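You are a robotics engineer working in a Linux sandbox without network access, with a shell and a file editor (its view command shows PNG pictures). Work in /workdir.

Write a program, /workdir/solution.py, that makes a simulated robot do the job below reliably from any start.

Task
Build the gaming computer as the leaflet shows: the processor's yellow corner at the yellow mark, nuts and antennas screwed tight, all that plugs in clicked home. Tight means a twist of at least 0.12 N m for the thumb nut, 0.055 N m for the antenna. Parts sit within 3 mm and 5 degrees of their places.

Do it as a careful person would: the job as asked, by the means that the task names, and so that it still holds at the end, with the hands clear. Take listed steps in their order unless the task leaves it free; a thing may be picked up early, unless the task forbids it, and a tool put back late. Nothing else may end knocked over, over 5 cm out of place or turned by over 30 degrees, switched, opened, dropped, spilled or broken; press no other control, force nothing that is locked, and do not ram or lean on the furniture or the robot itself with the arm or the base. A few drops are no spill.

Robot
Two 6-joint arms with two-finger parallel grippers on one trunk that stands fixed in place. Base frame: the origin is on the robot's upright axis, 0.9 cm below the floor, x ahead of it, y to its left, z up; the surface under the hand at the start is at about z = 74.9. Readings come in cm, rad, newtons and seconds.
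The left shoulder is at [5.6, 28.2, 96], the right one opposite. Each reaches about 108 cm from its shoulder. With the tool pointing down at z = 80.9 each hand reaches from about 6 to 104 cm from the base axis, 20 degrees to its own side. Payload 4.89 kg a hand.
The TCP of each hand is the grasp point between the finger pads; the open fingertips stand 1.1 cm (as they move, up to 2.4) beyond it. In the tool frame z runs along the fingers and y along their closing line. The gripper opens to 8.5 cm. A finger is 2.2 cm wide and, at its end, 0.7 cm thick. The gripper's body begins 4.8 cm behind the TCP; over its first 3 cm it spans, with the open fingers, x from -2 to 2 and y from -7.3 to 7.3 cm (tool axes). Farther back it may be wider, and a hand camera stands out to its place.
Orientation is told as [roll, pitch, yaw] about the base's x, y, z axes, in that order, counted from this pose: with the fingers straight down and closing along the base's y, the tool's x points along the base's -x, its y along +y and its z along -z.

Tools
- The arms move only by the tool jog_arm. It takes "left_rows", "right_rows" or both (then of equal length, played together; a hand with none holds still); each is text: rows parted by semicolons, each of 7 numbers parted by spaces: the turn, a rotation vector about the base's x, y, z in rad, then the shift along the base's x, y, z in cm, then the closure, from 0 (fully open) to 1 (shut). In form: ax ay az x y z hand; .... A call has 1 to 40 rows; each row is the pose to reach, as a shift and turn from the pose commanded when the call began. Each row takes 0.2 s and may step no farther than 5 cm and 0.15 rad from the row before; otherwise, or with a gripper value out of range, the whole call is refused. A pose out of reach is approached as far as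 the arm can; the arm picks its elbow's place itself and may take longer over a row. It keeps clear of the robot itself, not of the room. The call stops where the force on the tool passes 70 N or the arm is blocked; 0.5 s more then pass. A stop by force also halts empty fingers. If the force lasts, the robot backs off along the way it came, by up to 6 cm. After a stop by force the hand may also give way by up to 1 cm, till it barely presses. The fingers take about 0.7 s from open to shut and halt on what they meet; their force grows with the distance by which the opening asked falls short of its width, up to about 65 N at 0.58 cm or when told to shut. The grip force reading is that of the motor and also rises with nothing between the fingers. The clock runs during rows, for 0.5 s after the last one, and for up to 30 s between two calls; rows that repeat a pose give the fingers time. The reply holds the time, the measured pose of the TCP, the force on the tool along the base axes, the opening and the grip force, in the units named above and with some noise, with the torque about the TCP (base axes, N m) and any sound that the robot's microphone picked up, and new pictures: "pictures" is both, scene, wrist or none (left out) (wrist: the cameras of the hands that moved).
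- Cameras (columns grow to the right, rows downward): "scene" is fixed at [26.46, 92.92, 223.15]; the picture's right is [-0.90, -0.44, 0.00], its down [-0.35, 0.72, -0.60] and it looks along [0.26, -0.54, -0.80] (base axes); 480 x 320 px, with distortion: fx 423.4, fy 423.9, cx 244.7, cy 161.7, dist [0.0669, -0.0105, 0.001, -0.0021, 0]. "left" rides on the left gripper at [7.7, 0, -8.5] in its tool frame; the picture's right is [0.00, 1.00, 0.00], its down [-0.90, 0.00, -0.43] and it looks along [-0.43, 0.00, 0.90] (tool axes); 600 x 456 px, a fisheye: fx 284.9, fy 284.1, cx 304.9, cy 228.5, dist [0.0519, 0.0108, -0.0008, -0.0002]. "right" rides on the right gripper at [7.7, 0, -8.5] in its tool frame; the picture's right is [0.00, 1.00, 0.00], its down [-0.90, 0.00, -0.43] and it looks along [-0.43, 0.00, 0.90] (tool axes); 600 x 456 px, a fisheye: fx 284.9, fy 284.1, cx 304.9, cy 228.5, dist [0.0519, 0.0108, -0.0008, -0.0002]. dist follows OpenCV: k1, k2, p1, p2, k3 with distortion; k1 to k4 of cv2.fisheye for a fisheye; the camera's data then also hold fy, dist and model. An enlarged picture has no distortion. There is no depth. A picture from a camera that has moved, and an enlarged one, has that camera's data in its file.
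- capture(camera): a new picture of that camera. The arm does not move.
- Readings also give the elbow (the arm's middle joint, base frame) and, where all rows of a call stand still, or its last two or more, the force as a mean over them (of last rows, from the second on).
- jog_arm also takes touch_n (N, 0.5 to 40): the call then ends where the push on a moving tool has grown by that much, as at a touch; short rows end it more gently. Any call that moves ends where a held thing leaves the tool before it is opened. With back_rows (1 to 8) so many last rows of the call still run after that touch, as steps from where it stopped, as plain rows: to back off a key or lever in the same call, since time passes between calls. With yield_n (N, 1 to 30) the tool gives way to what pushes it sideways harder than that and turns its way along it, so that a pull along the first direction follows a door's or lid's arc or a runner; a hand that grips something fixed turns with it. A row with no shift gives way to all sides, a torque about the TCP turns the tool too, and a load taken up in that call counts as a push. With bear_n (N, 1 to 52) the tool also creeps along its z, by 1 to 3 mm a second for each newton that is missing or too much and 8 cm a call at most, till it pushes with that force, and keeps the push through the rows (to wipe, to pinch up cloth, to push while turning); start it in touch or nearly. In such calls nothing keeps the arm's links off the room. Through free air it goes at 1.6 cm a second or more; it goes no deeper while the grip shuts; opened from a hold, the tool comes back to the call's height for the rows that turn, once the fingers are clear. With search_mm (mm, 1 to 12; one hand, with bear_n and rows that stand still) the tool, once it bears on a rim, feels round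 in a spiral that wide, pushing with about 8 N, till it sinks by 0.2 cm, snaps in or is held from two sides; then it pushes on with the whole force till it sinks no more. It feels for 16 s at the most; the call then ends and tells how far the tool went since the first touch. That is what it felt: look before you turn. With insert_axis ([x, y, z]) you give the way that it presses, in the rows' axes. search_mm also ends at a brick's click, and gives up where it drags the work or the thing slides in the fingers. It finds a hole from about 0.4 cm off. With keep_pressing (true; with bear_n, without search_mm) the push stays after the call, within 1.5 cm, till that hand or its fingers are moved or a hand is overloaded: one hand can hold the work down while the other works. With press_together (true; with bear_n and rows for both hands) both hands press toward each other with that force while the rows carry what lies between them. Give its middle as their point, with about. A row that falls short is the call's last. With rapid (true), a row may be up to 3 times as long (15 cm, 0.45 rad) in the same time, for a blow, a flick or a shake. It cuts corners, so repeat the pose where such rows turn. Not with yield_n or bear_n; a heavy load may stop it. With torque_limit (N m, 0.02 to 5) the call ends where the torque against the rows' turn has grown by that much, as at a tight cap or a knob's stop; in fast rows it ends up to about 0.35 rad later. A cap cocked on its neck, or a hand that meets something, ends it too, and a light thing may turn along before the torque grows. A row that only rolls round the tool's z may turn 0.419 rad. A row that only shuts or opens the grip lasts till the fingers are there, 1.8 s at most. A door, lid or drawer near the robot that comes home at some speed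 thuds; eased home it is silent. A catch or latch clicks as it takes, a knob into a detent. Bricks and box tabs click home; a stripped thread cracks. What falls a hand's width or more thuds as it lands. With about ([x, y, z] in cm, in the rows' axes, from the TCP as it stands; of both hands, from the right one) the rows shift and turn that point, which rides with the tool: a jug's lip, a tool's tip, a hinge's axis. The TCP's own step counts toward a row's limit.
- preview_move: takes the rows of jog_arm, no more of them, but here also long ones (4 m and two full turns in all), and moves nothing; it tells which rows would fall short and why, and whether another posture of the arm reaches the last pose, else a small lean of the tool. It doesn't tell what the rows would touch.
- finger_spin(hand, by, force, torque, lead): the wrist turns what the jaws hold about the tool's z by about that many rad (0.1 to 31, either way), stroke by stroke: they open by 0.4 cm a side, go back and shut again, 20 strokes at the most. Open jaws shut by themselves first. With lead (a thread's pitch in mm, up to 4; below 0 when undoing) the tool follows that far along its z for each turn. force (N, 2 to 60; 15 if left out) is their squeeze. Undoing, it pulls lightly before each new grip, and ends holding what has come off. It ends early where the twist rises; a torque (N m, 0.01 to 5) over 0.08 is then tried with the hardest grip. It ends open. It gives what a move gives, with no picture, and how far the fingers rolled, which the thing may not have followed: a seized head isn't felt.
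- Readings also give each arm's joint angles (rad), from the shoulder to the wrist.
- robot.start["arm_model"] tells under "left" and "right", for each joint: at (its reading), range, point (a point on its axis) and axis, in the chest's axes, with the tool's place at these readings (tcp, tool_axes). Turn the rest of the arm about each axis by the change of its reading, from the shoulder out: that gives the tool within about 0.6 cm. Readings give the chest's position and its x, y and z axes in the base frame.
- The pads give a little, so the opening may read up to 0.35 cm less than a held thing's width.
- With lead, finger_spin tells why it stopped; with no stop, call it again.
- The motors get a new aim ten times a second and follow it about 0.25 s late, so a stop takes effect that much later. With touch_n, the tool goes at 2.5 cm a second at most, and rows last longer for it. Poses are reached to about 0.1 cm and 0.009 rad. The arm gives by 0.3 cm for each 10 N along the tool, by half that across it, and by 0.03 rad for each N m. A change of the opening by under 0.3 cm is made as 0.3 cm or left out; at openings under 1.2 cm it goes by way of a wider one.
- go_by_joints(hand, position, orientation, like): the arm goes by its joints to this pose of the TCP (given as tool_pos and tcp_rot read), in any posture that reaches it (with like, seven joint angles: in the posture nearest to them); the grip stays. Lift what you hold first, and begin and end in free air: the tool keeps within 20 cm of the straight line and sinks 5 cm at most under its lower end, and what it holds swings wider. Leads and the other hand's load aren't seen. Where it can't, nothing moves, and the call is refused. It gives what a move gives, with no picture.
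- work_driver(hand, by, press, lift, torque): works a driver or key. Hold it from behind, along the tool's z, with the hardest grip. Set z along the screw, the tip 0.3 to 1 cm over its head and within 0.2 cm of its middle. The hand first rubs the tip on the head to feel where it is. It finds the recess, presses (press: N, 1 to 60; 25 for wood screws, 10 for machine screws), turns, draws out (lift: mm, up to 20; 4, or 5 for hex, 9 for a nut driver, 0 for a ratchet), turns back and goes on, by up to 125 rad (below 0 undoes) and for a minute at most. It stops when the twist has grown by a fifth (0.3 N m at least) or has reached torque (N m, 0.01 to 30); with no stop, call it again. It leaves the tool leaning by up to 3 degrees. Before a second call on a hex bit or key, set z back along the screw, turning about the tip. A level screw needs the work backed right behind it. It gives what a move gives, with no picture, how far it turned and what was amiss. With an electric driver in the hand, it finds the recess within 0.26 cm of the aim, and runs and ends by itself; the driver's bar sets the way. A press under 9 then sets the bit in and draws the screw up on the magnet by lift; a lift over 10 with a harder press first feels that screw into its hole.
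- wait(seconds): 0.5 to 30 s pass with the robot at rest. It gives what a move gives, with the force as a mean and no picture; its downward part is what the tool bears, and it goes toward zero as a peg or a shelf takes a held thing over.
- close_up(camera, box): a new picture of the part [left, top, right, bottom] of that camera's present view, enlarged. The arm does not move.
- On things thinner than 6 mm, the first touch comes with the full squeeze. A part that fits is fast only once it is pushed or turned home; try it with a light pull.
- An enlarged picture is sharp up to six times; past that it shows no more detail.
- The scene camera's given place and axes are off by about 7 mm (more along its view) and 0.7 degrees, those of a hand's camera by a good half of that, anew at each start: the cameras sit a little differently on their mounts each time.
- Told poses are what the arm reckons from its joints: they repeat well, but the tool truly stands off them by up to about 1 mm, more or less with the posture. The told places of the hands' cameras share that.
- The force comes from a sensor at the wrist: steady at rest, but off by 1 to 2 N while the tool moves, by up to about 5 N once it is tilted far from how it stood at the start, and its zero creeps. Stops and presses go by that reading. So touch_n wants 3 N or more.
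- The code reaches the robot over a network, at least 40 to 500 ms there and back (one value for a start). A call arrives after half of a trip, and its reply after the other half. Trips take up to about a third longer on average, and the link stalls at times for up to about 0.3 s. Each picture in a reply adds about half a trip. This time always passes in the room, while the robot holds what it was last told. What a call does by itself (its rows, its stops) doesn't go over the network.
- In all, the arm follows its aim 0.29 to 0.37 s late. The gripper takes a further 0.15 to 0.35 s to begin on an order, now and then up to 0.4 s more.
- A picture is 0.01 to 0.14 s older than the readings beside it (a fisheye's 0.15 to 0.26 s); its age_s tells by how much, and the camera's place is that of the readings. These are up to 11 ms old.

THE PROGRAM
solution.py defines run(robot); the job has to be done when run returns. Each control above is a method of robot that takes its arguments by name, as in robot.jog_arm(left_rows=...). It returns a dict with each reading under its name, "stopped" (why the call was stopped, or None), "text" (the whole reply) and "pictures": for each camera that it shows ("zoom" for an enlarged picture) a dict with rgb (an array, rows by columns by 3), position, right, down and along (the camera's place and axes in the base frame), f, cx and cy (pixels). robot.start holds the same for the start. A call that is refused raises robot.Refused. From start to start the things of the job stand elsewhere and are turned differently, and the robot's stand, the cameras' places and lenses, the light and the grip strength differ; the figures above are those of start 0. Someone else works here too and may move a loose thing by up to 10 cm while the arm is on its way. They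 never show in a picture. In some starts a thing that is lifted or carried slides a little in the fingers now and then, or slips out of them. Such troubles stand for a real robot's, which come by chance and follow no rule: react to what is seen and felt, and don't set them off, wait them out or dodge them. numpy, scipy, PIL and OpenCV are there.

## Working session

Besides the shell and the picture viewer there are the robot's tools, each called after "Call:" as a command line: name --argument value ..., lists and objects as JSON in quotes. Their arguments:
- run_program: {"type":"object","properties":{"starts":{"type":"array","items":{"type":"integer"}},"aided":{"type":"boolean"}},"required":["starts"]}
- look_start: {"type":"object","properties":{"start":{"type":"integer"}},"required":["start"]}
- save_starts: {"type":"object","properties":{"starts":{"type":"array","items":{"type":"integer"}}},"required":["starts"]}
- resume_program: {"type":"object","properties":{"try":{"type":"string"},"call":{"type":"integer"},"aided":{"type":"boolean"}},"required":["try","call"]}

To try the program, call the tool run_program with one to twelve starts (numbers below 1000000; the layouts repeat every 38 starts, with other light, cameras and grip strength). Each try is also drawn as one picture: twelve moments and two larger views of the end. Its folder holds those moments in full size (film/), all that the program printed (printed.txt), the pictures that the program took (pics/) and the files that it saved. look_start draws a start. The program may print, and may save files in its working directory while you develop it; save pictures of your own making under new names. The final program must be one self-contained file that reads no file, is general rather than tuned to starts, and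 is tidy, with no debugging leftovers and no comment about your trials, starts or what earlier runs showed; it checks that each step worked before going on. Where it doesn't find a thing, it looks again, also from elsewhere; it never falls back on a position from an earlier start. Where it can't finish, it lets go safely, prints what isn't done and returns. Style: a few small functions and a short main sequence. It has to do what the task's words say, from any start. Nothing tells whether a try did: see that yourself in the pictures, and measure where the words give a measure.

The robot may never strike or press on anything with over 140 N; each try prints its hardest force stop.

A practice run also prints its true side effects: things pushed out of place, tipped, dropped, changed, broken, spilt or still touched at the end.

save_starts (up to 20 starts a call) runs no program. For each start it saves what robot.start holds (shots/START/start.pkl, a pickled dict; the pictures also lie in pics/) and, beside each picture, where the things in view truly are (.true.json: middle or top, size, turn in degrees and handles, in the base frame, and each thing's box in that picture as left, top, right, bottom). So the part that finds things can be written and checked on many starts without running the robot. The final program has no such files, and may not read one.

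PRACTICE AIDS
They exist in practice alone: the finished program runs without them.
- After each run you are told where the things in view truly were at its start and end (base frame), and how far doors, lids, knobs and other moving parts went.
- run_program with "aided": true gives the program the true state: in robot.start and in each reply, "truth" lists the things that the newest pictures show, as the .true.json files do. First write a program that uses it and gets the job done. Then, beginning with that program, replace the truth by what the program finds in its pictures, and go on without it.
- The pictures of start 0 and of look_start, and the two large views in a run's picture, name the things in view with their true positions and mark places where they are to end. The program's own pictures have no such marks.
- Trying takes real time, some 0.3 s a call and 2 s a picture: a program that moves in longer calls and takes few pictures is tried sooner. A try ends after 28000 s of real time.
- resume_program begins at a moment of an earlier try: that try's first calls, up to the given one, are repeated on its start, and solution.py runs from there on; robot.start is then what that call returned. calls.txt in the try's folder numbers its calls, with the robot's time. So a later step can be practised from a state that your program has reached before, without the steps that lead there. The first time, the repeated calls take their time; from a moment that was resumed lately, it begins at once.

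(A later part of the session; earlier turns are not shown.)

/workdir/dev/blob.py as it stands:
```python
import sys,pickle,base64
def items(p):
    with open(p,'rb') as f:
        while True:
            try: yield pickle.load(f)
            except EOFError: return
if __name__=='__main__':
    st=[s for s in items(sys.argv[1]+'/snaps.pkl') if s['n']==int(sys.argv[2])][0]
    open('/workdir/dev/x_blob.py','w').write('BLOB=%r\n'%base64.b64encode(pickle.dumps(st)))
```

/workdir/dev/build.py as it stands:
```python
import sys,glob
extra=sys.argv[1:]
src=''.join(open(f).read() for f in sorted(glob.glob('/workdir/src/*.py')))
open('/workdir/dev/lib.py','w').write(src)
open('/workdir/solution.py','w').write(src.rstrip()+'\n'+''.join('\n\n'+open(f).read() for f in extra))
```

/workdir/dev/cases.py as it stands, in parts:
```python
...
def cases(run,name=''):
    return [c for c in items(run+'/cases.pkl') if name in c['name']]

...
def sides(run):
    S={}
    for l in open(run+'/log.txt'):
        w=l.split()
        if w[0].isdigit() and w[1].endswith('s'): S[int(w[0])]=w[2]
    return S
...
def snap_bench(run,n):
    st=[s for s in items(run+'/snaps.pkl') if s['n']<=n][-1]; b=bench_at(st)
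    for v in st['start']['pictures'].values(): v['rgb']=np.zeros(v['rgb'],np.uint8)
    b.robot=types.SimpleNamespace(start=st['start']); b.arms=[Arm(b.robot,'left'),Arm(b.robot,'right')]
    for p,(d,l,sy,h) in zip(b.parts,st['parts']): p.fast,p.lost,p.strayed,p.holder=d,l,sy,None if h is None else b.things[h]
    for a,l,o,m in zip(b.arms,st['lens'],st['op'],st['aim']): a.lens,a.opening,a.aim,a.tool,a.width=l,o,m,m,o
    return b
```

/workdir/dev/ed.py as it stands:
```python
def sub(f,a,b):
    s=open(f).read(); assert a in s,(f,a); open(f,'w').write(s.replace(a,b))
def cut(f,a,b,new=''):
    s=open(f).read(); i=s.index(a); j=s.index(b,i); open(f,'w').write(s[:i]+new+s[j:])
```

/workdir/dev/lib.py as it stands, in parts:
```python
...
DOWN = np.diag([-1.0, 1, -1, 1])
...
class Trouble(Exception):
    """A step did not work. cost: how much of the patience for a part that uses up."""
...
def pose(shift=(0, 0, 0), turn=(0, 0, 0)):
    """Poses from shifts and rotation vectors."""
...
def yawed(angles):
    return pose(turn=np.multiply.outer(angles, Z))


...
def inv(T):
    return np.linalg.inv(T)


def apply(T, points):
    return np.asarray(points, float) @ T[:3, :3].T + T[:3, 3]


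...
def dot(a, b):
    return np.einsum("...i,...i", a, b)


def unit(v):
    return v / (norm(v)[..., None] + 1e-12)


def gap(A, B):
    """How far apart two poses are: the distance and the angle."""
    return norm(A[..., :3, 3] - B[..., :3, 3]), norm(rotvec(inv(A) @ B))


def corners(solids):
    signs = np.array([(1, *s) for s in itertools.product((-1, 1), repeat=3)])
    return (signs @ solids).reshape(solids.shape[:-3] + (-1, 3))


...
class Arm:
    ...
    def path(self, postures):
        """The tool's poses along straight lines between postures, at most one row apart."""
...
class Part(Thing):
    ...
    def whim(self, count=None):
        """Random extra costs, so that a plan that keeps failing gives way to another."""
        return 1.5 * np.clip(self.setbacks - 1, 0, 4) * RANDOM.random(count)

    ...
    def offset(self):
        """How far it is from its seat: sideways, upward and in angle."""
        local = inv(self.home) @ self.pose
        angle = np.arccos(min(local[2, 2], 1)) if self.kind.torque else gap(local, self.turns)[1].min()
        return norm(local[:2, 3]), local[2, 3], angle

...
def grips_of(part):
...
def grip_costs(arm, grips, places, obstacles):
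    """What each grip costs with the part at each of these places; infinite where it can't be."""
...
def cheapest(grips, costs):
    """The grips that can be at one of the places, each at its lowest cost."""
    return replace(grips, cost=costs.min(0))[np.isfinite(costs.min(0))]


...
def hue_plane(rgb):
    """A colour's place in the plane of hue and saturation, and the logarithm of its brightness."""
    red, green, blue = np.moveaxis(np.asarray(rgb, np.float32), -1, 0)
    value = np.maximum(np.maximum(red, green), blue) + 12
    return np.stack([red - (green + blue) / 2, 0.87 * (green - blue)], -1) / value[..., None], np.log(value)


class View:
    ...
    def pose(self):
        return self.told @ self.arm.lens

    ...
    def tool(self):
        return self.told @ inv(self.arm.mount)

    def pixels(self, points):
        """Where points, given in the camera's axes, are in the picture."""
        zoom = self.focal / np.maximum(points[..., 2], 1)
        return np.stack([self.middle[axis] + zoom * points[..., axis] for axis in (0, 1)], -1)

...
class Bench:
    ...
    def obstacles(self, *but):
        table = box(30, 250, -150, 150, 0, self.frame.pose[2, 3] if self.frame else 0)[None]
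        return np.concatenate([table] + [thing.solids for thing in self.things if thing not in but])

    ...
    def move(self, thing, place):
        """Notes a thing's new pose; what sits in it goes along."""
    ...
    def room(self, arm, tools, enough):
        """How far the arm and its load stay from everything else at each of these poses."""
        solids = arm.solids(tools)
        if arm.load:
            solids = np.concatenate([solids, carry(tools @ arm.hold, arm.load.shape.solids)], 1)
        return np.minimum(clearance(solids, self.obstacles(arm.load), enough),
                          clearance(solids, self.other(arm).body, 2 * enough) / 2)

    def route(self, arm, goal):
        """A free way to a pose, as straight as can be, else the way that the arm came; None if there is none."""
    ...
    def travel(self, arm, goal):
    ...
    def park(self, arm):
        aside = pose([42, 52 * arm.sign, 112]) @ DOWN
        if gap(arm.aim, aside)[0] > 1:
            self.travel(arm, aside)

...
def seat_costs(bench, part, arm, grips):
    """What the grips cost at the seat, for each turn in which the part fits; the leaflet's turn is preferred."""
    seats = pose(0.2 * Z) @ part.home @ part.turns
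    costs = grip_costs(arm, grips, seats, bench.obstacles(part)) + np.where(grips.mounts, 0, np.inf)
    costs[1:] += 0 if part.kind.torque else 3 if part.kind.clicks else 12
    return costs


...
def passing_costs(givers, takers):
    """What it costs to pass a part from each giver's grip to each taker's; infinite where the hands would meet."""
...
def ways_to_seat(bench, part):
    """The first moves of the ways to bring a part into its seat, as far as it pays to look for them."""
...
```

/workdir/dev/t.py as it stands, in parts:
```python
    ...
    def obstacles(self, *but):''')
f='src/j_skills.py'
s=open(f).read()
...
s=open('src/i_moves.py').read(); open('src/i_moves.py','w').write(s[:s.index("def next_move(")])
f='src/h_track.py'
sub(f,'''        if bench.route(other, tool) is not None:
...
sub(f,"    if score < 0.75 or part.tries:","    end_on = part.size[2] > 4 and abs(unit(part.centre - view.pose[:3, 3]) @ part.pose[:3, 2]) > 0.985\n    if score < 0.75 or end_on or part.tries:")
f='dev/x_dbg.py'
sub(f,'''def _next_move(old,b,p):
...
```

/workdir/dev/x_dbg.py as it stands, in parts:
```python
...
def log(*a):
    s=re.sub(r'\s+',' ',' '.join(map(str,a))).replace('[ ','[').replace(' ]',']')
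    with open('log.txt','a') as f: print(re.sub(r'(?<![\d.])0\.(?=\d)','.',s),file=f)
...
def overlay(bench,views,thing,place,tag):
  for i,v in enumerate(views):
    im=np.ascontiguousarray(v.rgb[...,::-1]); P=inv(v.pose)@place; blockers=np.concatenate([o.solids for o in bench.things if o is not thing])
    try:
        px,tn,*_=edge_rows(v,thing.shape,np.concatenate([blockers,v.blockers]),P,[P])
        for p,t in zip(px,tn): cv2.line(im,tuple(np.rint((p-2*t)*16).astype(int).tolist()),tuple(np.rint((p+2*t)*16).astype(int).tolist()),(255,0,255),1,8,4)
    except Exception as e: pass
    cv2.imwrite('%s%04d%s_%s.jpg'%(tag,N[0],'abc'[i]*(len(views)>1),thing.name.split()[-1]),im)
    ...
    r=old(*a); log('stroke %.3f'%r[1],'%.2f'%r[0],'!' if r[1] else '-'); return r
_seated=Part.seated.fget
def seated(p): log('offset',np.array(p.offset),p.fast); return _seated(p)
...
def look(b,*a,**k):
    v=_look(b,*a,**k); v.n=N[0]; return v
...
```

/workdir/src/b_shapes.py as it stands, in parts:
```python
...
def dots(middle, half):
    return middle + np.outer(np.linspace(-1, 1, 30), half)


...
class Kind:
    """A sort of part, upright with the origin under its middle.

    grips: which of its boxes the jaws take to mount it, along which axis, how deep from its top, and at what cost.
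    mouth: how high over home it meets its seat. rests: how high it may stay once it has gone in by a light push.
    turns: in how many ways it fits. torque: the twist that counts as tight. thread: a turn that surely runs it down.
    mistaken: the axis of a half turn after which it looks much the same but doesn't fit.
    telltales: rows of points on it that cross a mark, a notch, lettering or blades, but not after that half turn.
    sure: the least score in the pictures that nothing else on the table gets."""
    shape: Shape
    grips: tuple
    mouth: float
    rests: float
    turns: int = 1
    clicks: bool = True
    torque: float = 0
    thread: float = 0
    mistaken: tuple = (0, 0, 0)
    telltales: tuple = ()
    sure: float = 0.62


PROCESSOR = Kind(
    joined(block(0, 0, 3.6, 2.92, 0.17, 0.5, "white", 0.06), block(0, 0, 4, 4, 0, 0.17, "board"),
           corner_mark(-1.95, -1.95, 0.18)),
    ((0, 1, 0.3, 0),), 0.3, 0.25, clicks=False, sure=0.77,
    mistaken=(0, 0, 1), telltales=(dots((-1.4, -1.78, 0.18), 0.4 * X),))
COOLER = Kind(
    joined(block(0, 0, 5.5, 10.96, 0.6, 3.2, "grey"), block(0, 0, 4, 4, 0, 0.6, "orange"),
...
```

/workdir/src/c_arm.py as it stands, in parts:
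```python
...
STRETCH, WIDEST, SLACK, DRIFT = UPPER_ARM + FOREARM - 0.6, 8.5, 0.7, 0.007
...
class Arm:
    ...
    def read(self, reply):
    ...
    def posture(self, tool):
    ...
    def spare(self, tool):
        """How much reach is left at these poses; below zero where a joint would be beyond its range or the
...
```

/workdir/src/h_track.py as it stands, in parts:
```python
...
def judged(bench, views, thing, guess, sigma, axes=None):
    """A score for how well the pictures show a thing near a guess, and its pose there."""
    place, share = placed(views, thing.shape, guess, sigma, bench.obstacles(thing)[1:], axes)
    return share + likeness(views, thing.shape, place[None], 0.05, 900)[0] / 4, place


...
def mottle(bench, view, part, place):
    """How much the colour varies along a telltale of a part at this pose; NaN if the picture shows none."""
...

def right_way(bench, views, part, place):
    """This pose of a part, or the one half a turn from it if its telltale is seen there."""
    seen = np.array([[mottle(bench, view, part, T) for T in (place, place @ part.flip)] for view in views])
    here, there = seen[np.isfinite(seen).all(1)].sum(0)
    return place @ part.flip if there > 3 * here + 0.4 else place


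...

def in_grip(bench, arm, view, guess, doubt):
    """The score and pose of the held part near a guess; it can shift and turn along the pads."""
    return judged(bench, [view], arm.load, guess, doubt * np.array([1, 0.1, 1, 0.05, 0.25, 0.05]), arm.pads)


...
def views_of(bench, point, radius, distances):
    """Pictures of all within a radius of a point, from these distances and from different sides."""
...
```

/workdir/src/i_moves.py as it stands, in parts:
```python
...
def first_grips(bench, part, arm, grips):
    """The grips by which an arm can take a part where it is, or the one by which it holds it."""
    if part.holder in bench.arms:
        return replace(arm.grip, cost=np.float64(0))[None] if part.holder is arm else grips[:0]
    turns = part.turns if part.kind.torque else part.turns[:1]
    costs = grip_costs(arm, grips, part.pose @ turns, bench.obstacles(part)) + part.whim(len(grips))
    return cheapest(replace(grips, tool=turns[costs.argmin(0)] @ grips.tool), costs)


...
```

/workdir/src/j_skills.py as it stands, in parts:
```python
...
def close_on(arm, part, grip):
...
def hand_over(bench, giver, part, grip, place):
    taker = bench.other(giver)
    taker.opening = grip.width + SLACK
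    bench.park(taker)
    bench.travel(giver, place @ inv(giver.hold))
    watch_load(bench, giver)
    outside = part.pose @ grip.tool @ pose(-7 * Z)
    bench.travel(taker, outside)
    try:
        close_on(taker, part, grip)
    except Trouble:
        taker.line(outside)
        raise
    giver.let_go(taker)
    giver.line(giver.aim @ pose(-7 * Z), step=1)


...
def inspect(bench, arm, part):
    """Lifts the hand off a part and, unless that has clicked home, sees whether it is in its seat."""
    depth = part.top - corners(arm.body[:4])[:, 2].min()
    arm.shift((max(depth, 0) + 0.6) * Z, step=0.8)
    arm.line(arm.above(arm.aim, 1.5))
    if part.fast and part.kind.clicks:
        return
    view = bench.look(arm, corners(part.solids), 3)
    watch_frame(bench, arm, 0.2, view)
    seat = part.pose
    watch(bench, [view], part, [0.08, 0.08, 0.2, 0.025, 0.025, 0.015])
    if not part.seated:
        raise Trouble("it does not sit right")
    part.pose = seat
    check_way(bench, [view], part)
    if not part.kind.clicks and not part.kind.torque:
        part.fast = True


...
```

View /workdir/dev/m.png

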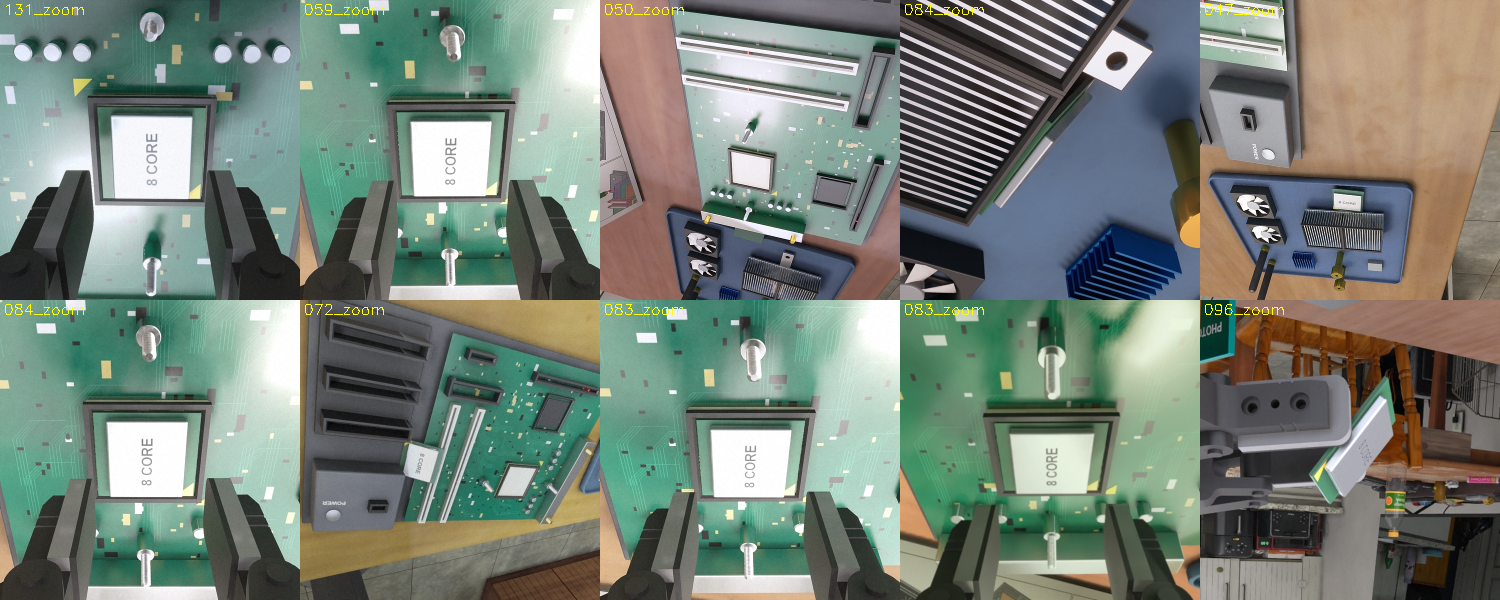

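```bash
cd /workdir && python dev/build.py && cmp solution.py dev/solution_040.py && echo same; sed -n '/===== sound/,/===== graph/p' runs/043_start1121/log.txt | cut -c1-110 | grep -E "^plan|TROUBLE|touch_n" | head -30; sed -n '/^def meeting/,/^def /p' src/i_moves.py; sed -n '/def room/,/def look/p' src/g_bench.py
```

```text
same
plan right hand_over 13.8 z [0. 0. -1.] w 5.04
836 1687s r 7 touch_n=4 [82. -26.44 79.3] F [-.7 1.3 -.4] Mz .01 w 5.72 .0 
842 1710s l 19 touch_n=4 [69.59 18.3 101.07] F [4.1 -3.6 4.2] Mz -.67 w 1.72 .0 
plan left hand_over 7.1 z [-.5 0. .87] w .97
TROUBLE 851 sound card the right arm has no free way
plan left hand_over 7.1 z [-.5 0. .87] w .97
TROUBLE 856 sound card the right arm has no free way
plan left hand_over 7.1 z [-.5 0. .87] w .97
TROUBLE 861 sound card the right arm has no free way
plan left hand_over 7.3 z [-.5 0. .87] w .97
TROUBLE 868 sound card the right arm has no free way
plan left hand_over 7.3 z [-.5 0. .87] w .97
875 1833s r 19 touch_n=4 [72.62 12.59 99.13] F [-2. -.2 .3] Mz -.25 w 8.52 .0 
plan right mount .5 z [.13 0. -.99] w .97
def meeting(bench, part, giver, given, taken):
    """A pose of the part over the table at which both hands can hold it with ease; None if there is none."""
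    arms, count = (giver, bench.other(giver)), 8000
    points = RANDOM.uniform([62, -20, 14], [86, 20, 28], (count, 3)) + bench.frame.pose[2, 3] * Z
    places = pose(points, Rotation.random(count, RANDOM).as_rotvec()) @ pose(-part.middle)
    strain = 0.02 * points[:, 2] + 0.2 * np.maximum(7 - bench.inland(points), 0)
    for arm, grip in zip(arms, (given, taken)):
        strain += (arm.posture(places @ grip.tool)[:, 3:] - [0.6, 0, 0]) ** 2 @ [1, 1.5, 0.08]
        strain[arm.spare(places @ grip.tool) < 5] = np.inf
    places = places[np.argsort(strain)[:min(np.isfinite(strain).sum(), 80)]]
    for place in places:
        a, b = (arm.solids(place @ grip.tool @ pose([0 * Z, -7 * Z]), gripper(grip.width + SLACK))
                for arm, grip in zip(arms, (given, taken)))
        links = np.minimum(clearance(a[:, -7:], b[0], 4), clearance(b[:, -7:], a[0], 4))
        if links.min() >= 4 and clearance(np.concatenate([a, b]), bench.obstacles(part), 3).min() >= 3:
            return place
    return None


def handovers(bench, part, starts, ends):
    def room(self, arm, tools, enough):
        """How far the arm and its load stay from everything else at each of these poses."""
        solids = arm.solids(tools)
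        if arm.load:
            solids = np.concatenate([solids, carry(tools @ arm.hold, arm.load.shape.solids)], 1)
        return np.minimum(clearance(solids, self.obstacles(arm.load), enough),
                          clearance(solids, self.other(arm).body, 2 * enough) / 2)

    def route(self, arm, goal):
        """A free way to a pose, as straight as can be, else the way that the arm came; None if there is none."""
        ends = arm.posture(np.array([arm.aim, goal]))
        margins = self.room(arm, np.array([arm.aim, goal]), 2.5) - 0.15
        lifts = [(0, 0), (3, 3), (6, 6), (10, 10), (15, 15), (22, 22), *RANDOM.uniform(0, 28, (80, 2))]
        for attempt, lift in enumerate(lifts):
            vias = ends.copy()
            vias[:, 2] += lift
            if attempt == 6:
                vias = arm.vias[::-1]
            elif attempt > 6:
                vias += RANDOM.normal(size=(2, 6)) * [0.1, 8, 0, 0.2, 0.2, 0.3] * RANDOM.uniform(0, 1.3, (2, 1))
                vias = np.array([vias[0], vias.mean(0) + RANDOM.uniform(0, 1, 6) * [0, -25, 12, 0, 0, 0], vias[1]])
            tools = arm.path([ends[0], *in_reach(vias)[:3 * attempt], ends[1]])
            needed = np.minimum(*(margin + 0.3 * norm((tools - end)[:, :2, 3]) + 3 * gap(tools, end)[1]
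                                  for margin, end in zip(margins, (arm.aim, goal))))
            reachable = arm.spare(tools).min() > min(arm.spare(arm.aim), 0) - 1
            if reachable and (self.room(arm, tools, 2.5) >= np.minimum(needed, 2.4)).all():
                arm.vias = vias
                return tools
        return None

    def travel(self, arm, goal):
        tools = self.route(arm, goal)
        if tools is None:
            raise Trouble(f"the {arm.side} arm has no free way")
        stopped = arm.jog([*tools, goal])
        if stopped:
            back = tools[max(np.dot((1, 20), gap(tools, arm.tool)).argmin() - 3, 0)::-1]
            arm.line(back[0])
            arm.jog(back)
            raise Trouble(f"the {arm.side} arm was stopped on its way: {stopped}", cost=12)
        if np.any(np.greater(gap(arm.tool, goal), (0.15, 0.02))):
            arm.aim = arm.tool

    def park(self, arm):
        aside = pose([42, 52 * arm.sign, 112]) @ DOWN
        if gap(arm.aim, aside)[0] > 1:
            self.travel(arm, aside)

    def viewpoints(self, arm, target, distance, slant):
        """Free poses of the tool from which its camera sees a point from above, past the fingers."""
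        count = 500
        lean = unit(RANDOM.normal(size=(count, 3)) * [1, 1, 0]) * slant * RANDOM.random((count, 1)) ** 0.5
        eye = arm.mount[:3, 3] + distance * unit(Z - 0.2 * X)
        tools = pose(target, lean) @ yawed(RANDOM.uniform(-np.pi, np.pi, count)) @ DOWN @ pose(-eye)
        tools = tools[arm.spare(tools) > 1]
        return tools[self.room(arm, tools, 3) >= 3] if len(tools) else tools
```

```bash
cd /workdir && export OMP_NUM_THREADS=1 OPENBLAS_NUM_THREADS=1 && sed -n '/def pads/,/^$/p;/def solids/,/^$/p;/def path/,/^$/p;/def posture/,/^$/p;/def body/,/^$/p' src/c_arm.py; cat > dev/nf.py <<'EOF'
from cases import *
import time
run='runs/043_start1121'
c=[c for c in cases(run,'sound') if c['kind']=='grip' and c['n']<=851][-1]
b=snap_bench(run,829); p=[p for p in b.parts if p.name==c['name']][0]; L,R=b.arms
L.tool=L.aim=np.eye(4); tool=c['axes']@inv(L.pads); L.tool=L.aim=tool; L.opening=0; L.width=1.04
p.pose=c['guess']; p.holder=L; L.load=p; L.hold=inv(tool)@p.pose
G=grips_of(p); L.grip=G[np.dot((1,10),gap(G.tool,inv(L.hold))).argmin()]
for i in range(4):
    R.tool=R.aim=pose([42,-52,112])@DOWN
    m=min(ways_to_seat(b,p),key=lambda m:m.cost); grip,place=m.goal
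    L.tool=L.aim=place@inv(L.hold); p.pose=place; out=place@grip.tool@pose(-7*Z); res=[]
    for o in (WIDEST,grip.width+SLACK):
        R.opening=R.width=o; t=time.time(); res+=[b.route(R,out) is not None,b.room(R,out[None],2.5).round(2),round(time.time()-t)]
    print(m.cost,m.skill.__name__,R.posture(out),L.posture(L.aim),res,flush=True)
EOF
timeout 500 python dev/nf.py
```

```text
    def posture(self, tool):
        wrist = tool[..., :3, 3] - HAND * tool[..., :3, 2] - self.base
        radius = np.sqrt(np.maximum(dot(wrist[..., :2], wrist[..., :2]) - SIDE_STEP ** 2, 1))
        azimuth = np.arctan2(wrist[..., 1], wrist[..., 0]) + self.sign * np.arctan2(SIDE_STEP, radius)
        local = pose(turn=-azimuth[..., None] * Z) @ tool @ DOWN
        dip, swing, roll = Rotation.from_matrix(local[..., :3, :3]).as_euler("YXZ").T
        radius, height = radius - WRIST * np.cos(dip), wrist[..., 2] + WRIST * np.sin(dip)
        return np.stack([azimuth, radius, height, -dip, swing, roll], -1)

    def solids(self, tools, hand=None):
        """The boxes of the hand and the arm at each of these poses."""
        posture, s = self.posture(tools), self.sign
        wrist = np.array([box(-5.8, 7, -4, 4, -4, 4), box(-4, 4, 4 * s, 18.5 * s, -4, 4)])
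        forearm = np.array([box(-FOREARM, 6, 8.5 * s, 18 * s, -4.4, 4.4), box(-4.4, 4.4, 6 * s, 20 * s, -6, 6)])
        upper_arm = np.array([box(0, 37, -5.5, 5.5, -5.5, 5.5), box(36, UPPER_ARM + 6, -8 * s, 18 * s, -6, 6)])
        return np.concatenate([carry(tools, gripper(self.width) if hand is None else hand),
                               carry(self.wrist_pose(posture, posture[:, 3]), wrist),
                               *map(carry, self.links(posture), (upper_arm, forearm))], 1)

    def body(self):
        return self.solids(self.tool[None])[0]

    def pads(self):
        return self.tool @ pose((fingertip(self.width) - 1) * Z)

    def path(self, postures):
        """The tool's poses along straight lines between postures, at most one row apart."""
        tools = []
        for start, end in zip(postures, postures[1:]):
            probe = self.tool_at(np.linspace(start, end, 13))
            distance, angle = gap(probe[:-1], probe[1:])
            count = int(12 * max(distance.max() / 4.4, angle.max() / 0.135)) + 1
            shares = np.r_[np.arange(count) + 0.5, count] / count
            tools += list(self.tool_at(start + np.outer(shares, end - start)))
        return np.array(tools)

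7.315611152524054 hand_over [ 0.368 44.819 -9.019  1.584  0.458  0.232] [ 0.036 69.502 19.066 -0.986 -0.788 -2.952] [True, array([2.5]), 0, True, array([2.5]), 0]
7.062490077543442 hand_over [-0.135 59.332 21.336 -0.931  1.035  2.939] [-0.214 51.826 -9.861  1.669 -0.961 -0.263] [True, array([2.5]), 0, True, array([2.5]), 0]
7.062490077543442 hand_over [ 0.024 67.076 21.4   -0.986  1.026  2.192] [-0.045 48.581 -9.258  1.697 -1.152  0.537] [True, array([2.5]), 0, True, array([2.5]), 0]
7.062490077543442 hand_over [  0.227  47.069 -11.495   1.713   0.779  -0.072] [ 0.04  66.966 18.389 -0.975 -0.876 -2.681] [True, array([2.5]), 0, True, array([2.5]), 0]
```

```bash
cd /workdir && export OMP_NUM_THREADS=1 OPENBLAS_NUM_THREADS=1 && python - <<'EOF'
s=open('dev/nf.py').read()
s=s[:s.index('for i in range(4)')]+'''
R.tool=R.aim=pose([42,-52,112])@DOWN
M=G[G.mounts]; M=cheapest(M,seat_costs(b,p,R,M)); cost=passing_costs(replace(L.grip,cost=np.float64(0))[None],M)[:,0]
print(L.posture(L.aim))
for i in np.argsort(cost)[:5]:
    grip=M[i]; out=p.pose@grip.tool@pose(-7*Z); res=[]
    if R.spare(out)<0: print(cost[i],'spare',R.spare(out),R.spare(p.pose@grip.tool),R.posture(out)); continue
    for o in (WIDEST,grip.width+SLACK):
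        R.opening=R.width=o; t=time.time(); res+=[b.route(R,out) is not None,b.room(R,out[None],2.5).round(2),round(time.time()-t)]
    print(cost[i],R.posture(out),R.spare(out),res,flush=True)
'''
open('dev/nf.py','w').write(s)
EOF
timeout 500 python dev/nf.py; sed -n '/def spare/,/^$/p' src/c_arm.py; sed -n '/^def in_reach/,/^$/p' src/*.py; sed -n '/def jog/,/^$/p' src/c_arm.py
```

```text
[ 0.031 62.121 22.032 -0.785 -1.009 -2.718]
7.062490077543442 spare -9.0 26.12375344162667 [ 0.124 49.204 -7.9    1.802  0.981  0.076]
7.315611152524054 [ 0.134 46.032 -4.077  1.573  0.949  0.265] 34.887552667741346 [True, array([2.5]), 0, True, array([2.5]), 0]
7.559726616811767 spare -9.0 -9.0 [  0.125  52.764 -11.117   2.037   0.978  -0.119]
8.320064709064418 spare -9.0 -9.0 [  0.134  56.348 -13.824   2.253   0.943  -0.294]
9.110634847613234 spare -9.0 -9.0 [  0.152  59.815 -16.214   2.437   0.884  -0.432]
    def spare(self, tool):
        """How much reach is left at these poses; below zero where a joint would be beyond its range or the
        camera would meet the forearm."""
        posture = self.posture(tool)
        _, radius, height, pitch, swing, roll = posture.T
        camera = (inv(self.links(posture)[1]) @ tool @ self.mount)[..., :3, 3] - self.sign * SIDE_STEP * Y
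        allowed = (abs(roll) < 2.97) & (abs(swing) < 1.15) & (pitch > -1) & (pitch < 1.8) & (radius > 20)
        allowed &= norm(camera - np.minimum(camera, 0) * X) > 11
        return np.where(allowed, STRETCH - np.hypot(radius, height), -9)

def in_reach(postures):
    """These postures, drawn in as far as the arm's length asks."""
    postures = np.array(postures)
    postures[..., 1] = np.clip(postures[..., 1], 22, np.sqrt(STRETCH ** 2 - postures[..., 2] ** 2))
    return postures

    def jog(self, tools, **options):
        """Plays these poses as rows, in as many calls as it takes or until a call is stopped; returns why, if so."""
        for first in range(0, len(tools), 40):
            chunk = np.array(tools[first:first + 40])
            rows = np.c_[rotvec(chunk @ inv(self.aim)), chunk[:, :3, 3] - self.aim[:3, 3],
                         np.full(len(chunk), 1 - self.opening / WIDEST)]
            text = ";".join(" ".join(f"{number:.5f}" for number in row) for row in rows)
            reply = self.read(self.robot.jog_arm(**{self.side + "_rows": text}, **options))
            distance, angle = gap(self.tool, chunk[-1])
            if reply["stopped"] or distance > 0.8 or angle > 0.06:
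                self.aim = self.tool
                return reply["stopped"] or "it fell short"
            self.aim = chunk[-1]
        return None
```

```bash
cd /workdir && cp -r src dev/src_040 && cat > /tmp/e2.py <<'EOF'
import sys; sys.path.insert(0,'dev')
from ed import *
sub('src/i_moves.py','''        strain[arm.spare(places @ grip.tool) < 5] = np.inf
''','''        for back in (0, 10):
            strain[arm.spare(places @ grip.tool @ pose(-back * Z)) < 5] = np.inf
''')
sub('src/b_shapes.py','''    ((0, 1, 0.3, 0),), 0.3, 0.25, clicks=False, sure=0.77,
    mistaken=(0, 0, 1), telltales=(dots((-1.4, -1.78, 0.18), 0.4 * X),))
''','''    ((0, 1, 0.3, 0),), 0.3, 0.25, clicks=False, sure=0.77, mistaken=(0, 0, 1))
YELLOW_CORNER = np.vstack([dots((-1.68, -1.68, 0.18), 0.18 * (X - Y)), dots((-1.78, -1.78, 0.18), 0.09 * (X + Y))])
''')
sub('src/b_shapes.py','that cross a mark, a notch,','that cross a notch,')
f='src/h_track.py'
cut(f,'def right_way','def in_grip','''def yellowness(view, points):
    columns, rows = np.rint(np.clip(view.pixels(apply(inv(view.pose), points)), 0, view.size - 1)).astype(int).T
    return np.percentile(hue_plane(view.rgb[rows, columns])[0] @ [0.96, 0.29], 75)


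def corner_turn(bench, views, processor, place):
    """How far round from this pose the pictures show the processor's yellow corner; None if none shows it."""
    angles, finds = np.arange(4) * np.pi / 2, [(0.18, None)]
    for view in views:
        if unit(view.pose[:3, 3] - place[:3, 3]) @ place[:3, 2] > 0.2:
            seen = judged(bench, [view], processor, place, [0.1, 0.1, 0.1, 0.01, 0.01, 0.01])[1]
            yellow = [yellowness(view, apply(T, YELLOW_CORNER * processor.scale)) for T in seen @ yawed(angles)]
            finds.append((np.diff(sorted(yellow))[-1], angles[np.argmax(yellow)]))
    return max(finds, key=lambda find: find[0])[1]


def showing_corner(bench, views, processor):
    """These pictures if they show the processor's yellow corner, else such pictures from other sides."""
    for distance in (24, 20, 28, 32):
        if corner_turn(bench, views, processor, processor.pose) is not None:
            return views
        views = views_of(bench, processor.centre, 5, (distance,))
    raise Trouble("its yellow corner is not to be seen")


def right_way(bench, views, part, place):
    """This pose of a part, or the one turned from it at which its yellow corner or its telltale is seen."""
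    if part.kind is PROCESSOR:
        angle = corner_turn(bench, views, part, place)
        return place @ yawed(angle) if angle else place
    seen = np.array([[mottle(bench, view, part, T) for T in (place, place @ part.flip)] for view in views])
    here, there = seen[np.isfinite(seen).all(1)].sum(0)
    return place @ part.flip if there > 3 * here + 0.4 else place


def check_way(bench, views, part):
    place = right_way(bench, views, part, part.pose)
    if place is not part.pose and (part.strayed or part.tries or part.kind is PROCESSOR):
        bench.move(part, place)
        raise Trouble("it lies another way round")


''')
g='src/j_skills.py'
sub(g,'''    taker.opening = grip.width + SLACK
    bench.park(taker)
''','''    bench.park(taker)
''')
sub(g,'''    outside = part.pose @ grip.tool @ pose(-7 * Z)
    bench.travel(taker, outside)
    try:
        close_on(taker, part, grip)
    except Trouble:
''','''    taker.opening, outside = grip.width + SLACK, part.pose @ grip.tool @ pose(-7 * Z)
    bench.travel(taker, outside)
    try:
        if part.kind is PROCESSOR and part.strayed:
            check_way(bench, [bench.look(taker, corners(part.solids), 2)], part)
        close_on(taker, part, grip)
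    except Trouble:
        giver.grip = replace(giver.grip, tool=inv(giver.hold))
''')
sub(g,'''    check_way(bench, [view], part)
''','''    check_way(bench, showing_corner(bench, [view], part) if part.kind is PROCESSOR else [view], part)
''')
sub(f,'''    for distance in (24, 20, 28, 32):
        if corner_turn(bench, views, processor, processor.pose) is not None:
            return views
        views = views_of(bench, processor.centre, 5, (distance,))
''','''    others = (views_of(bench, processor.centre, 5, (distance, distance)) for distance in (22, 30))
    for pictures in itertools.chain([views], others):
        if corner_turn(bench, pictures, processor, processor.pose) is not None:
            return pictures
''')
sub('dev/x_dbg.py','''_seated=Part''','''@wrap
def _corner_turn(old,b,views,p,T):
    YL.clear(); r=old(b,views,p,T); log('corner',r,np.array(YL)); overlay(b,views[-1:],p,T,'c'); return r
YL=[]
@wrap
def _yellowness(old,*a):
    YL.append(old(*a)); return YL[-1]
_seated=Part''')
EOF
python /tmp/e2.py && awk 'length>120{print FILENAME": "FNR}' src/*.py; python dev/build.py && python dev/unused.py
cat > dev/x_only.py <<'EOF'
@wrap
def _install(old,b,p):
    if p.name=='processor': TWEAK(b,p); old(b,p)
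EOF
cat > dev/x_t1.py <<'EOF'
def TWEAK(b,p):
    p.fast=False
    try: check_way(b,showing_corner(b,[],p),p)
    except Trouble as e: print(e); p.lost=True; p.tries=1; p.setbacks=2
EOF
grep -n "^snap" runs/043_start1080/log.txt | head -8 | tr '\n' ' '; python dev/blob.py runs/043_start1080 101 && python dev/build.py dev/x_dbg.py dev/x_only.py dev/x_t1.py dev/x_blob.py
```

```text
unused def __getitem__
unused def __len__
[(28, 'adjust'), (27, 'likeness'), (26, 'fit'), (24, 'screw_tight'), (23, 'prism'), (22, 'press_home'), (22, 'advance'), (21, 'settle')] 200
16:snap 24 28:snap 33 37:snap 42 50:snap 52 53:snap 55 61:snap 63 110:snap 101 141:snap 125 
```

Call:
resume_program --try "043_start1080" --call 101 --aided true

```text
start 1080: the program ran to its end; ended at 776 s after 111 calls; force stops 0; side effects: none; picture: runs/044_start1080/film.png
truly, at the start (base frame, cm): computer frame middle [82.1, 1.7, 76.8], turned -88.0 degrees; processor middle [67.9, 40.6, 75.9], turned -88.0 degrees; cooler middle [72.7, 28.8, 76.6], turned -88.0 degrees; thumb nut middle [73.8, 42.8, 77.0], turned -88.0 degrees; cooler fan middle [85.5, 32.6, 75.5], turned -88.0 degrees; antenna middle [87.3, 43.2, 79.3], turned -88.0 degrees; thumb nut middle [73.9, 38.1, 77.0], turned -88.0 degrees; cooler fan middle [85.7, 25.5, 75.5], turned -88.0 degrees; antenna middle [87.4, 38.5, 79.3], turned -88.0 degrees; small heat sink middle [80.6, 40.7, 75.5], turned -88.0 degrees; memory stick middle [75.7, -23.9, 76.8], turned -102.0 degrees; memory stick middle [74.9, -27.9, 76.8], turned -102.0 degrees; power module middle [66.3, -38.5, 76.6], turned -102.0 degrees; sound card middle [70.1, -39.3, 77.4], turned -102.0 degrees; graphics card middle [95.4,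 -36.5, 75.6], turned -100.0 degrees; purple drive middle [74.3, -39.6, 79.9], turned -102.0 degrees
truly, at the end (base frame, cm): computer frame middle [79.7, 2.6, 76.8], turned -83.0 degrees; processor middle [82.4, 11.1, 77.0], turned -83.0 degrees; cooler middle [72.7, 28.8, 76.6], turned -88.0 degrees; thumb nut middle [73.8, 42.8, 77.0], turned -88.0 degrees; cooler fan middle [85.5, 32.6, 75.5], turned -88.0 degrees; antenna middle [87.3, 43.2, 79.3], turned -88.0 degrees; thumb nut middle [73.9, 38.1, 77.0], turned -88.0 degrees; cooler fan middle [86.2, 25.5, 75.5], turned -86.0 degrees; antenna middle [87.4, 38.5, 79.3], turned -88.0 degrees; small heat sink middle [80.6, 40.7, 75.5], turned -88.0 degrees; memory stick middle [75.7, -23.9, 76.8], turned -102.0 degrees; memory stick middle [74.9, -27.9, 76.8], turned -102.0 degrees; power module middle [66.3, -38.5, 76.6], turned -102.0 degrees; sound card middle [70.1, -39.3, 77.4], turned -102.0 degrees; graphics card middle [95.4, -36.5, 75.6], turned -100.0 degrees; purple drive middle [74.3, -39.6, 79.9], turned -102.0 degrees
it lies another way round
Trying the processor again: the processor is not where it was
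Trying the processor again: the processor is not where it was
The computer is built.
```

```bash
cd /workdir && grep -E "^plan|TROUBLE|^corner|^offset|^sharpen|^watch proc" runs/044_start1080/log.txt | sed -E 's/^sharpen.*(\[[-0-9. ]+\] up)/sharpen \1/' | cut -c1-140; sed -n '/^def grip_costs/,/^def /p;/^def side_grips/,/^def /p;/^class Grips/,/^def /p' src/e_plan.py; sed -n '/^def socket/,/^$/p' src/b_shapes.py
```

```text
corner None []
corner 3.141592653589793 [-.18 -.22 .25 -.03 -.09 -.08 .32 -.08]
corner 3.141592653589793 [-.18 -.22 .25 -.03 -.09 -.08 .32 -.08]
sharpen [85.57 9.8 77.] up [-.01 .01 1.] TRUE [.03 -0. -0.] tilt 0
corner .0 [.33 -.15 -.17 -.2 .21 -.06 -.07 -.06 .46 -.22 -.22 -.23 .3 -.03 -.17 -.21]
offset [.05 -.02 3.13] False
plan left shove 6.2 
watch processor .51/1.10 .50/1.08 [-.01 .01 0.] [0. 0. -0.] TRUE [.04 -.01 -0.] tilt 0
watch processor .19/.19 .17/.19 [0. 0. 0.] [0. 0. 0.] TRUE [5.39 -2.15 -0.] tilt 0
TROUBLE 126 processor the processor is not where it was
sharpen [85.37 9.9 76.99] up [-.01 -.02 1.] TRUE [.03 -0. .01] tilt 0
sharpen [85.35 9.9 77.01] up [-.01 -.01 1.] TRUE [.05 0. -.01] tilt 0
corner .0 [.37 -.25 -.25 -.24 .22 -.08 -.22 -.24 .49 -.25 -.26 -.11 .32 -.08 -.09 -.07]
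sharpen [85.42 9.89 76.99] up [-.02 -.06 1.] TRUE [-.02 .01 .01] tilt 0
sharpen [85.36 9.92 77.01] up [-.01 -.01 1.] TRUE [.04 -.02 -.01] tilt 0
corner .0 [.33 -.25 -.24 -.22 .21 -.06 -.2 -.22 .48 -.24 -.25 -.19 .32 -.07 -.09 -.07]
offset [.03 -.01 3.14] False
plan left shove 6.1 
watch processor .37/.98 .40/1.03 [.01 -.03 0.] [0. 0. -.2] TRUE [.03 .01 -.01] tilt 0
watch processor .17/.25 .23/.33 [0. 0. 0.] [0. 0. 0.] TRUE [5.58 -.7 -.01] tilt 0
TROUBLE 155 processor the processor is not where it was
sharpen [82.89 10.18 77.02] up [-0. .01 1.] TRUE [.11 .02 -.02] tilt 0
sharpen [82.94 10.19 77.03] up [-0. -0. 1.] TRUE [.06 .01 -.03] tilt 0
corner .0 [.41 -.23 -.23 -.22 .16 -.04 -.06 -.07 .39 -.23 -.23 -.23 .3 -.02 -.16 -.21]
offset [2.41 0. 3.06] False
plan left pull 6.0 
watch processor .55/1.13 .49/1.09 [-.02 -.05 0.] [-0. -0. 0.] TRUE [.09 .06 -.03] tilt 0
watch processor .11/.13 .22/.36 [.88 1.37 -.08] [1.4 1.4 1.4] TRUE [3.44 -4.21 .06] tilt 0
sharpen [82.36 11.05 77.04] up [-0. 0. 1.] TRUE [.14 -.05 -.04] tilt 0
sharpen [82.44 11.09 77.08] up [0. -.03 1.] TRUE [.06 -.09 -.08] tilt 0
corner .0 [.4 -.24 -.24 -.13 .23 -.06 -.08 -.09 .44 -.22 -.22 -.21 .28 -.03 -.15 -.2]
offset [3.12 .06 3.05] False
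plan left mount 2.5 z [0. 0. -1.] w 3.01
watch processor .79/1.46 [.02 -.02 -.01] [-.2 .6 -.2] TRUE [.05 -.07 -.08] tilt 0
watch processor .89/1.56 [-.03 -.01 -.01] [-.1 .6 .1] TRUE [.08 -.05 -.07] tilt 0
corner .0 [.38 -.2 -.21 -.21 .48 -.23 -.25 -.2]
corner None []
watch processor .68/1.31 [-.04 -.01 .05] [.2 0. -.2] TRUE [.04 .02 .02] tilt 0
offset [.04 .05 .01] False
corner .0 [.42 -.15 -.14 -.06]
corner .0 [.42 -.15 -.14 -.06]
class Grips:
    """Ways to hold a part: the tool's pose in the part's axes, the width between the jaws, how deep they take it,
    what the grip costs, and whether the part can be mounted so."""
    tool: np.ndarray
    width: np.ndarray
    bite: np.ndarray
    cost: np.ndarray
    mounts: np.ndarray

    @classmethod
    def of(cls, rows):
        return cls(*map(np.array, zip(*rows)))

    def __getitem__(self, which):
        return Grips(*(values[which] for values in vars(self).values()))

    def __len__(self):
        return len(self.cost)

    def some(self, count):
        """A mixed choice that favours the cheap ones."""
        return self[np.argsort(self.cost + 8 * RANDOM.random(len(self)))[:count]]

    def hands(self):
        """The boxes of the pads once they are shut, and of the hand as it comes with the jaws a little open."""
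        made = {w: np.concatenate([gripper(w + 0.2)[:4], gripper(w + SLACK)]) for w in set(self.width)}
        return np.array([made[w] for w in self.width])


def side_grips(solid, axis, out, bite, extra, mounts):
def side_grips(solid, axis, out, bite, extra, mounts):
    """Grips that close along an axis of a box and come in over one of its sides."""
    half, closing = norm(solid[1:]), np.eye(3)[axis]
    sideways, width = np.cross(closing, out), 2 * half[axis]
    room = max(half @ abs(sideways) - 1.2, 0)
    count = int(room / 1.4 + 0.3)
    for offset, tilt, sign in itertools.product(np.arange(-count, count + 1) * room / max(count, 1), TILTS, (1, -1)):
        along = np.sin(tilt) * sideways - np.cos(tilt) * out
        height = half @ abs(out) - bite + 0.5 + 0.6 * (np.cos(tilt) + abs(np.sin(tilt)))
        origin = solid[0] + offset * sideways + height * out + (1.1 - fingertip(width)) * along
        cost = (3 * tilt ** 2 + 1.2 * abs(tilt) / max(bite, 0.3) + 0.25 * offset ** 2) * (1 if mounts else 0.15)
        tool = from_axes(np.cross(sign * closing, along), sign * closing, along, origin)
        yield tool, width, bite, cost + extra, mounts and abs(tilt) < 1.1


@functools.lru_cache(None)
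def grips_of(part):
def grip_costs(arm, grips, places, obstacles):
    """What each grip costs with the part at each of these places; infinite where it can't be."""
    hands, costs = grips.hands(), np.full((len(places), len(grips)), np.inf)
    tools = places[:, None] @ grips.tool
    place, grip = np.nonzero(from_above(tools))
    if len(grip):
        tools = tools[place, grip]
        spare = np.minimum(arm.spare(tools), arm.spare(pose(3 * Z) @ tools))
        place, grip, tools, spare = (values[spare > 0] for values in (place, grip, tools, spare))
    if len(grip):
        solids = arm.solids(tools, hands[grip])
        room = np.minimum(clearance(solids[:, :10], obstacles, 0.6), clearance(solids[:, 10:], obstacles, 0.9) - 0.2)
        roll = np.maximum(abs(arm.posture(tools)[:, 5]) - 1.5, 0)
        cost = grips.cost[grip] + 0.15 * np.maximum(3 - spare, 0) ** 2 + 6 * (0.6 - room) ** 3 + 0.1 * roll ** 2
        costs[place, grip] = np.where(room > 0.08, cost, np.inf)
    return costs


def cheapest(grips, costs):
def socket(x, y, width, depth, z0, z1, colour, wall=0.34):
    """A rim with a chamfered mouth, for a plug of the given width and depth."""
    return joined(block(x, y, width + 2 * wall, depth + 2 * wall, z0, z1, colour),
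                  block(x, y, width + 0.3, depth + 0.3, z1, z1))
```

```bash
cd /workdir && cat > /tmp/e3.py <<'EOF'
import sys; sys.path.insert(0,'dev')
from ed import *
f='src/i_moves.py'
sub(f,'''or the one by which it holds it."""''','''or the one by which it holds it.

    At its seat the fingertips may come down on the rim."""''')
sub(f,'''    costs = grip_costs(arm, grips, part.pose @ turns, bench.obstacles(part)) + part.whim(len(grips))
''','''    places = pose(0.3 * (part.offset[0] < 0.3) * Z) @ part.pose @ turns
    costs = grip_costs(arm, grips, places, bench.obstacles(part)) + part.whim(len(grips))
''')
EOF
python /tmp/e3.py && python dev/build.py dev/x_dbg.py dev/x_only.py dev/x_t1.py dev/x_blob.py
```

```text
(no output)
```

Call:
resume_program --try "043_start1080" --call 101 --aided true

```text
start 1080: the program ran to its end; ended at 445 s after 43 calls; force stops 0; side effects: none; picture: runs/045_start1080/film.png
truly, at the start (base frame, cm): computer frame middle [82.1, 1.7, 76.8], turned -88.0 degrees; processor middle [67.9, 40.6, 75.9], turned -88.0 degrees; cooler middle [72.7, 28.8, 76.6], turned -88.0 degrees; thumb nut middle [73.8, 42.8, 77.0], turned -88.0 degrees; cooler fan middle [85.5, 32.6, 75.5], turned -88.0 degrees; antenna middle [87.3, 43.2, 79.3], turned -88.0 degrees; thumb nut middle [73.9, 38.1, 77.0], turned -88.0 degrees; cooler fan middle [85.7, 25.5, 75.5], turned -88.0 degrees; antenna middle [87.4, 38.5, 79.3], turned -88.0 degrees; small heat sink middle [80.6, 40.7, 75.5], turned -88.0 degrees; memory stick middle [75.7, -23.9, 76.8], turned -102.0 degrees; memory stick middle [74.9, -27.9, 76.8], turned -102.0 degrees; power module middle [66.3, -38.5, 76.6], turned -102.0 degrees; sound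 card middle [70.1, -39.3, 77.4], turned -102.0 degrees; graphics card middle [95.4, -36.5, 75.6], turned -100.0 degrees; purple drive middle [74.3, -39.6, 79.9], turned -102.0 degrees
truly, at the end (base frame, cm): computer frame middle [82.1, 1.7, 76.8], turned -88.0 degrees; processor middle [85.6, 9.9, 77.0], turned -88.0 degrees; cooler middle [72.7, 28.8, 76.6], turned -88.0 degrees; thumb nut middle [73.8, 42.8, 77.0], turned -88.0 degrees; cooler fan middle [85.5, 32.6, 75.5], turned -88.0 degrees; antenna middle [87.3, 43.2, 79.3], turned -88.0 degrees; thumb nut middle [73.9, 38.1, 77.0], turned -88.0 degrees; cooler fan middle [86.2, 25.5, 75.5], turned -86.0 degrees; antenna middle [87.4, 38.5, 79.3], turned -88.0 degrees; small heat sink middle [80.6, 40.7, 75.5], turned -88.0 degrees; memory stick middle [75.7, -23.9, 76.8], turned -102.0 degrees; memory stick middle [74.9, -27.9, 76.8], turned -102.0 degrees; power module middle [66.3, -38.5, 76.6], turned -102.0 degrees; sound card middle [70.1, -39.3, 77.4], turned -102.0 degrees; graphics card middle [95.4, -36.5, 75.6], turned -100.0 degrees; purple drive middle [74.3, -39.6, 79.9], turned -102.0 degrees
it lies another way round
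The computer is built.
```

```bash
cd /workdir && cat > dev/x_t2.py <<'EOF'
def TWEAK(b,p): p.pose=p.pose@yawed(np.pi/2); p.setbacks=1
EOF
python dev/blob.py runs/043_start1080 63 && python dev/build.py dev/x_dbg.py dev/x_only.py dev/x_t2.py dev/x_blob.py
```

```text
(no output)
```

Call:
resume_program --try "043_start1080" --call 63 --aided true

```text
start 1080: the program ran to its end; ended at 896 s after 187 calls; force stops 0; side effects: none; picture: runs/046_start1080/film.png
truly, at the start (base frame, cm): computer frame middle [82.1, 1.7, 76.8], turned -88.0 degrees; processor middle [67.9, 40.6, 75.9], turned -88.0 degrees; cooler middle [72.7, 28.8, 76.6], turned -88.0 degrees; thumb nut middle [73.8, 42.8, 77.0], turned -88.0 degrees; cooler fan middle [85.5, 32.6, 75.5], turned -88.0 degrees; antenna middle [87.3, 43.2, 79.3], turned -88.0 degrees; thumb nut middle [73.9, 38.1, 77.0], turned -88.0 degrees; cooler fan middle [85.7, 25.5, 75.5], turned -88.0 degrees; antenna middle [87.4, 38.5, 79.3], turned -88.0 degrees; small heat sink middle [80.6, 40.7, 75.5], turned -88.0 degrees; memory stick middle [75.7, -23.9, 76.8], turned -102.0 degrees; memory stick middle [74.9, -27.9, 76.8], turned -102.0 degrees; power module middle [66.3, -38.5, 76.6], turned -102.0 degrees; sound card middle [70.1, -39.3, 77.4], turned -102.0 degrees; graphics card middle [95.4, -36.5, 75.6], turned -100.0 degrees; purple drive middle [74.3, -39.6, 79.9], turned -102.0 degrees
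truly, at the end (base frame, cm): computer frame middle [82.0, 1.7, 76.8], turned -88.0 degrees; processor middle [85.5, 9.9, 77.0], turned -88.0 degrees; cooler middle [72.7, 28.8, 76.6], turned -88.0 degrees; thumb nut middle [73.8, 42.8, 77.0], turned -88.0 degrees; cooler fan middle [85.5, 32.6, 75.5], turned -88.0 degrees; antenna middle [87.3, 43.2, 79.3], turned -88.0 degrees; thumb nut middle [73.9, 38.1, 77.0], turned -88.0 degrees; cooler fan middle [86.2, 25.5, 75.5], turned -86.0 degrees; antenna middle [87.4, 38.5, 79.3], turned -88.0 degrees; small heat sink middle [80.6, 40.7, 75.5], turned -88.0 degrees; memory stick middle [75.7, -23.9, 76.8], turned -102.0 degrees; memory stick middle [74.9, -27.9, 76.8], turned -102.0 degrees; power module middle [66.3, -38.5, 76.6], turned -102.0 degrees; sound card middle [70.1, -39.3, 77.4], turned -102.0 degrees; graphics card middle [95.4, -36.5, 75.6], turned -100.0 degrees; purple drive middle [74.3, -39.6, 79.9], turned -102.0 degrees
Trying the processor again: it has slid in the fingers
Trying the processor again: it has slid in the fingers
Trying the processor again: it has slid in the fingers
Trying the processor again: it is not to be made out in the fingers
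Trying the processor again: it is not to be made out in the fingers
Trying the processor again: it has slid in the fingers
Trying the processor again: it lies another way round
The computer is built.
```

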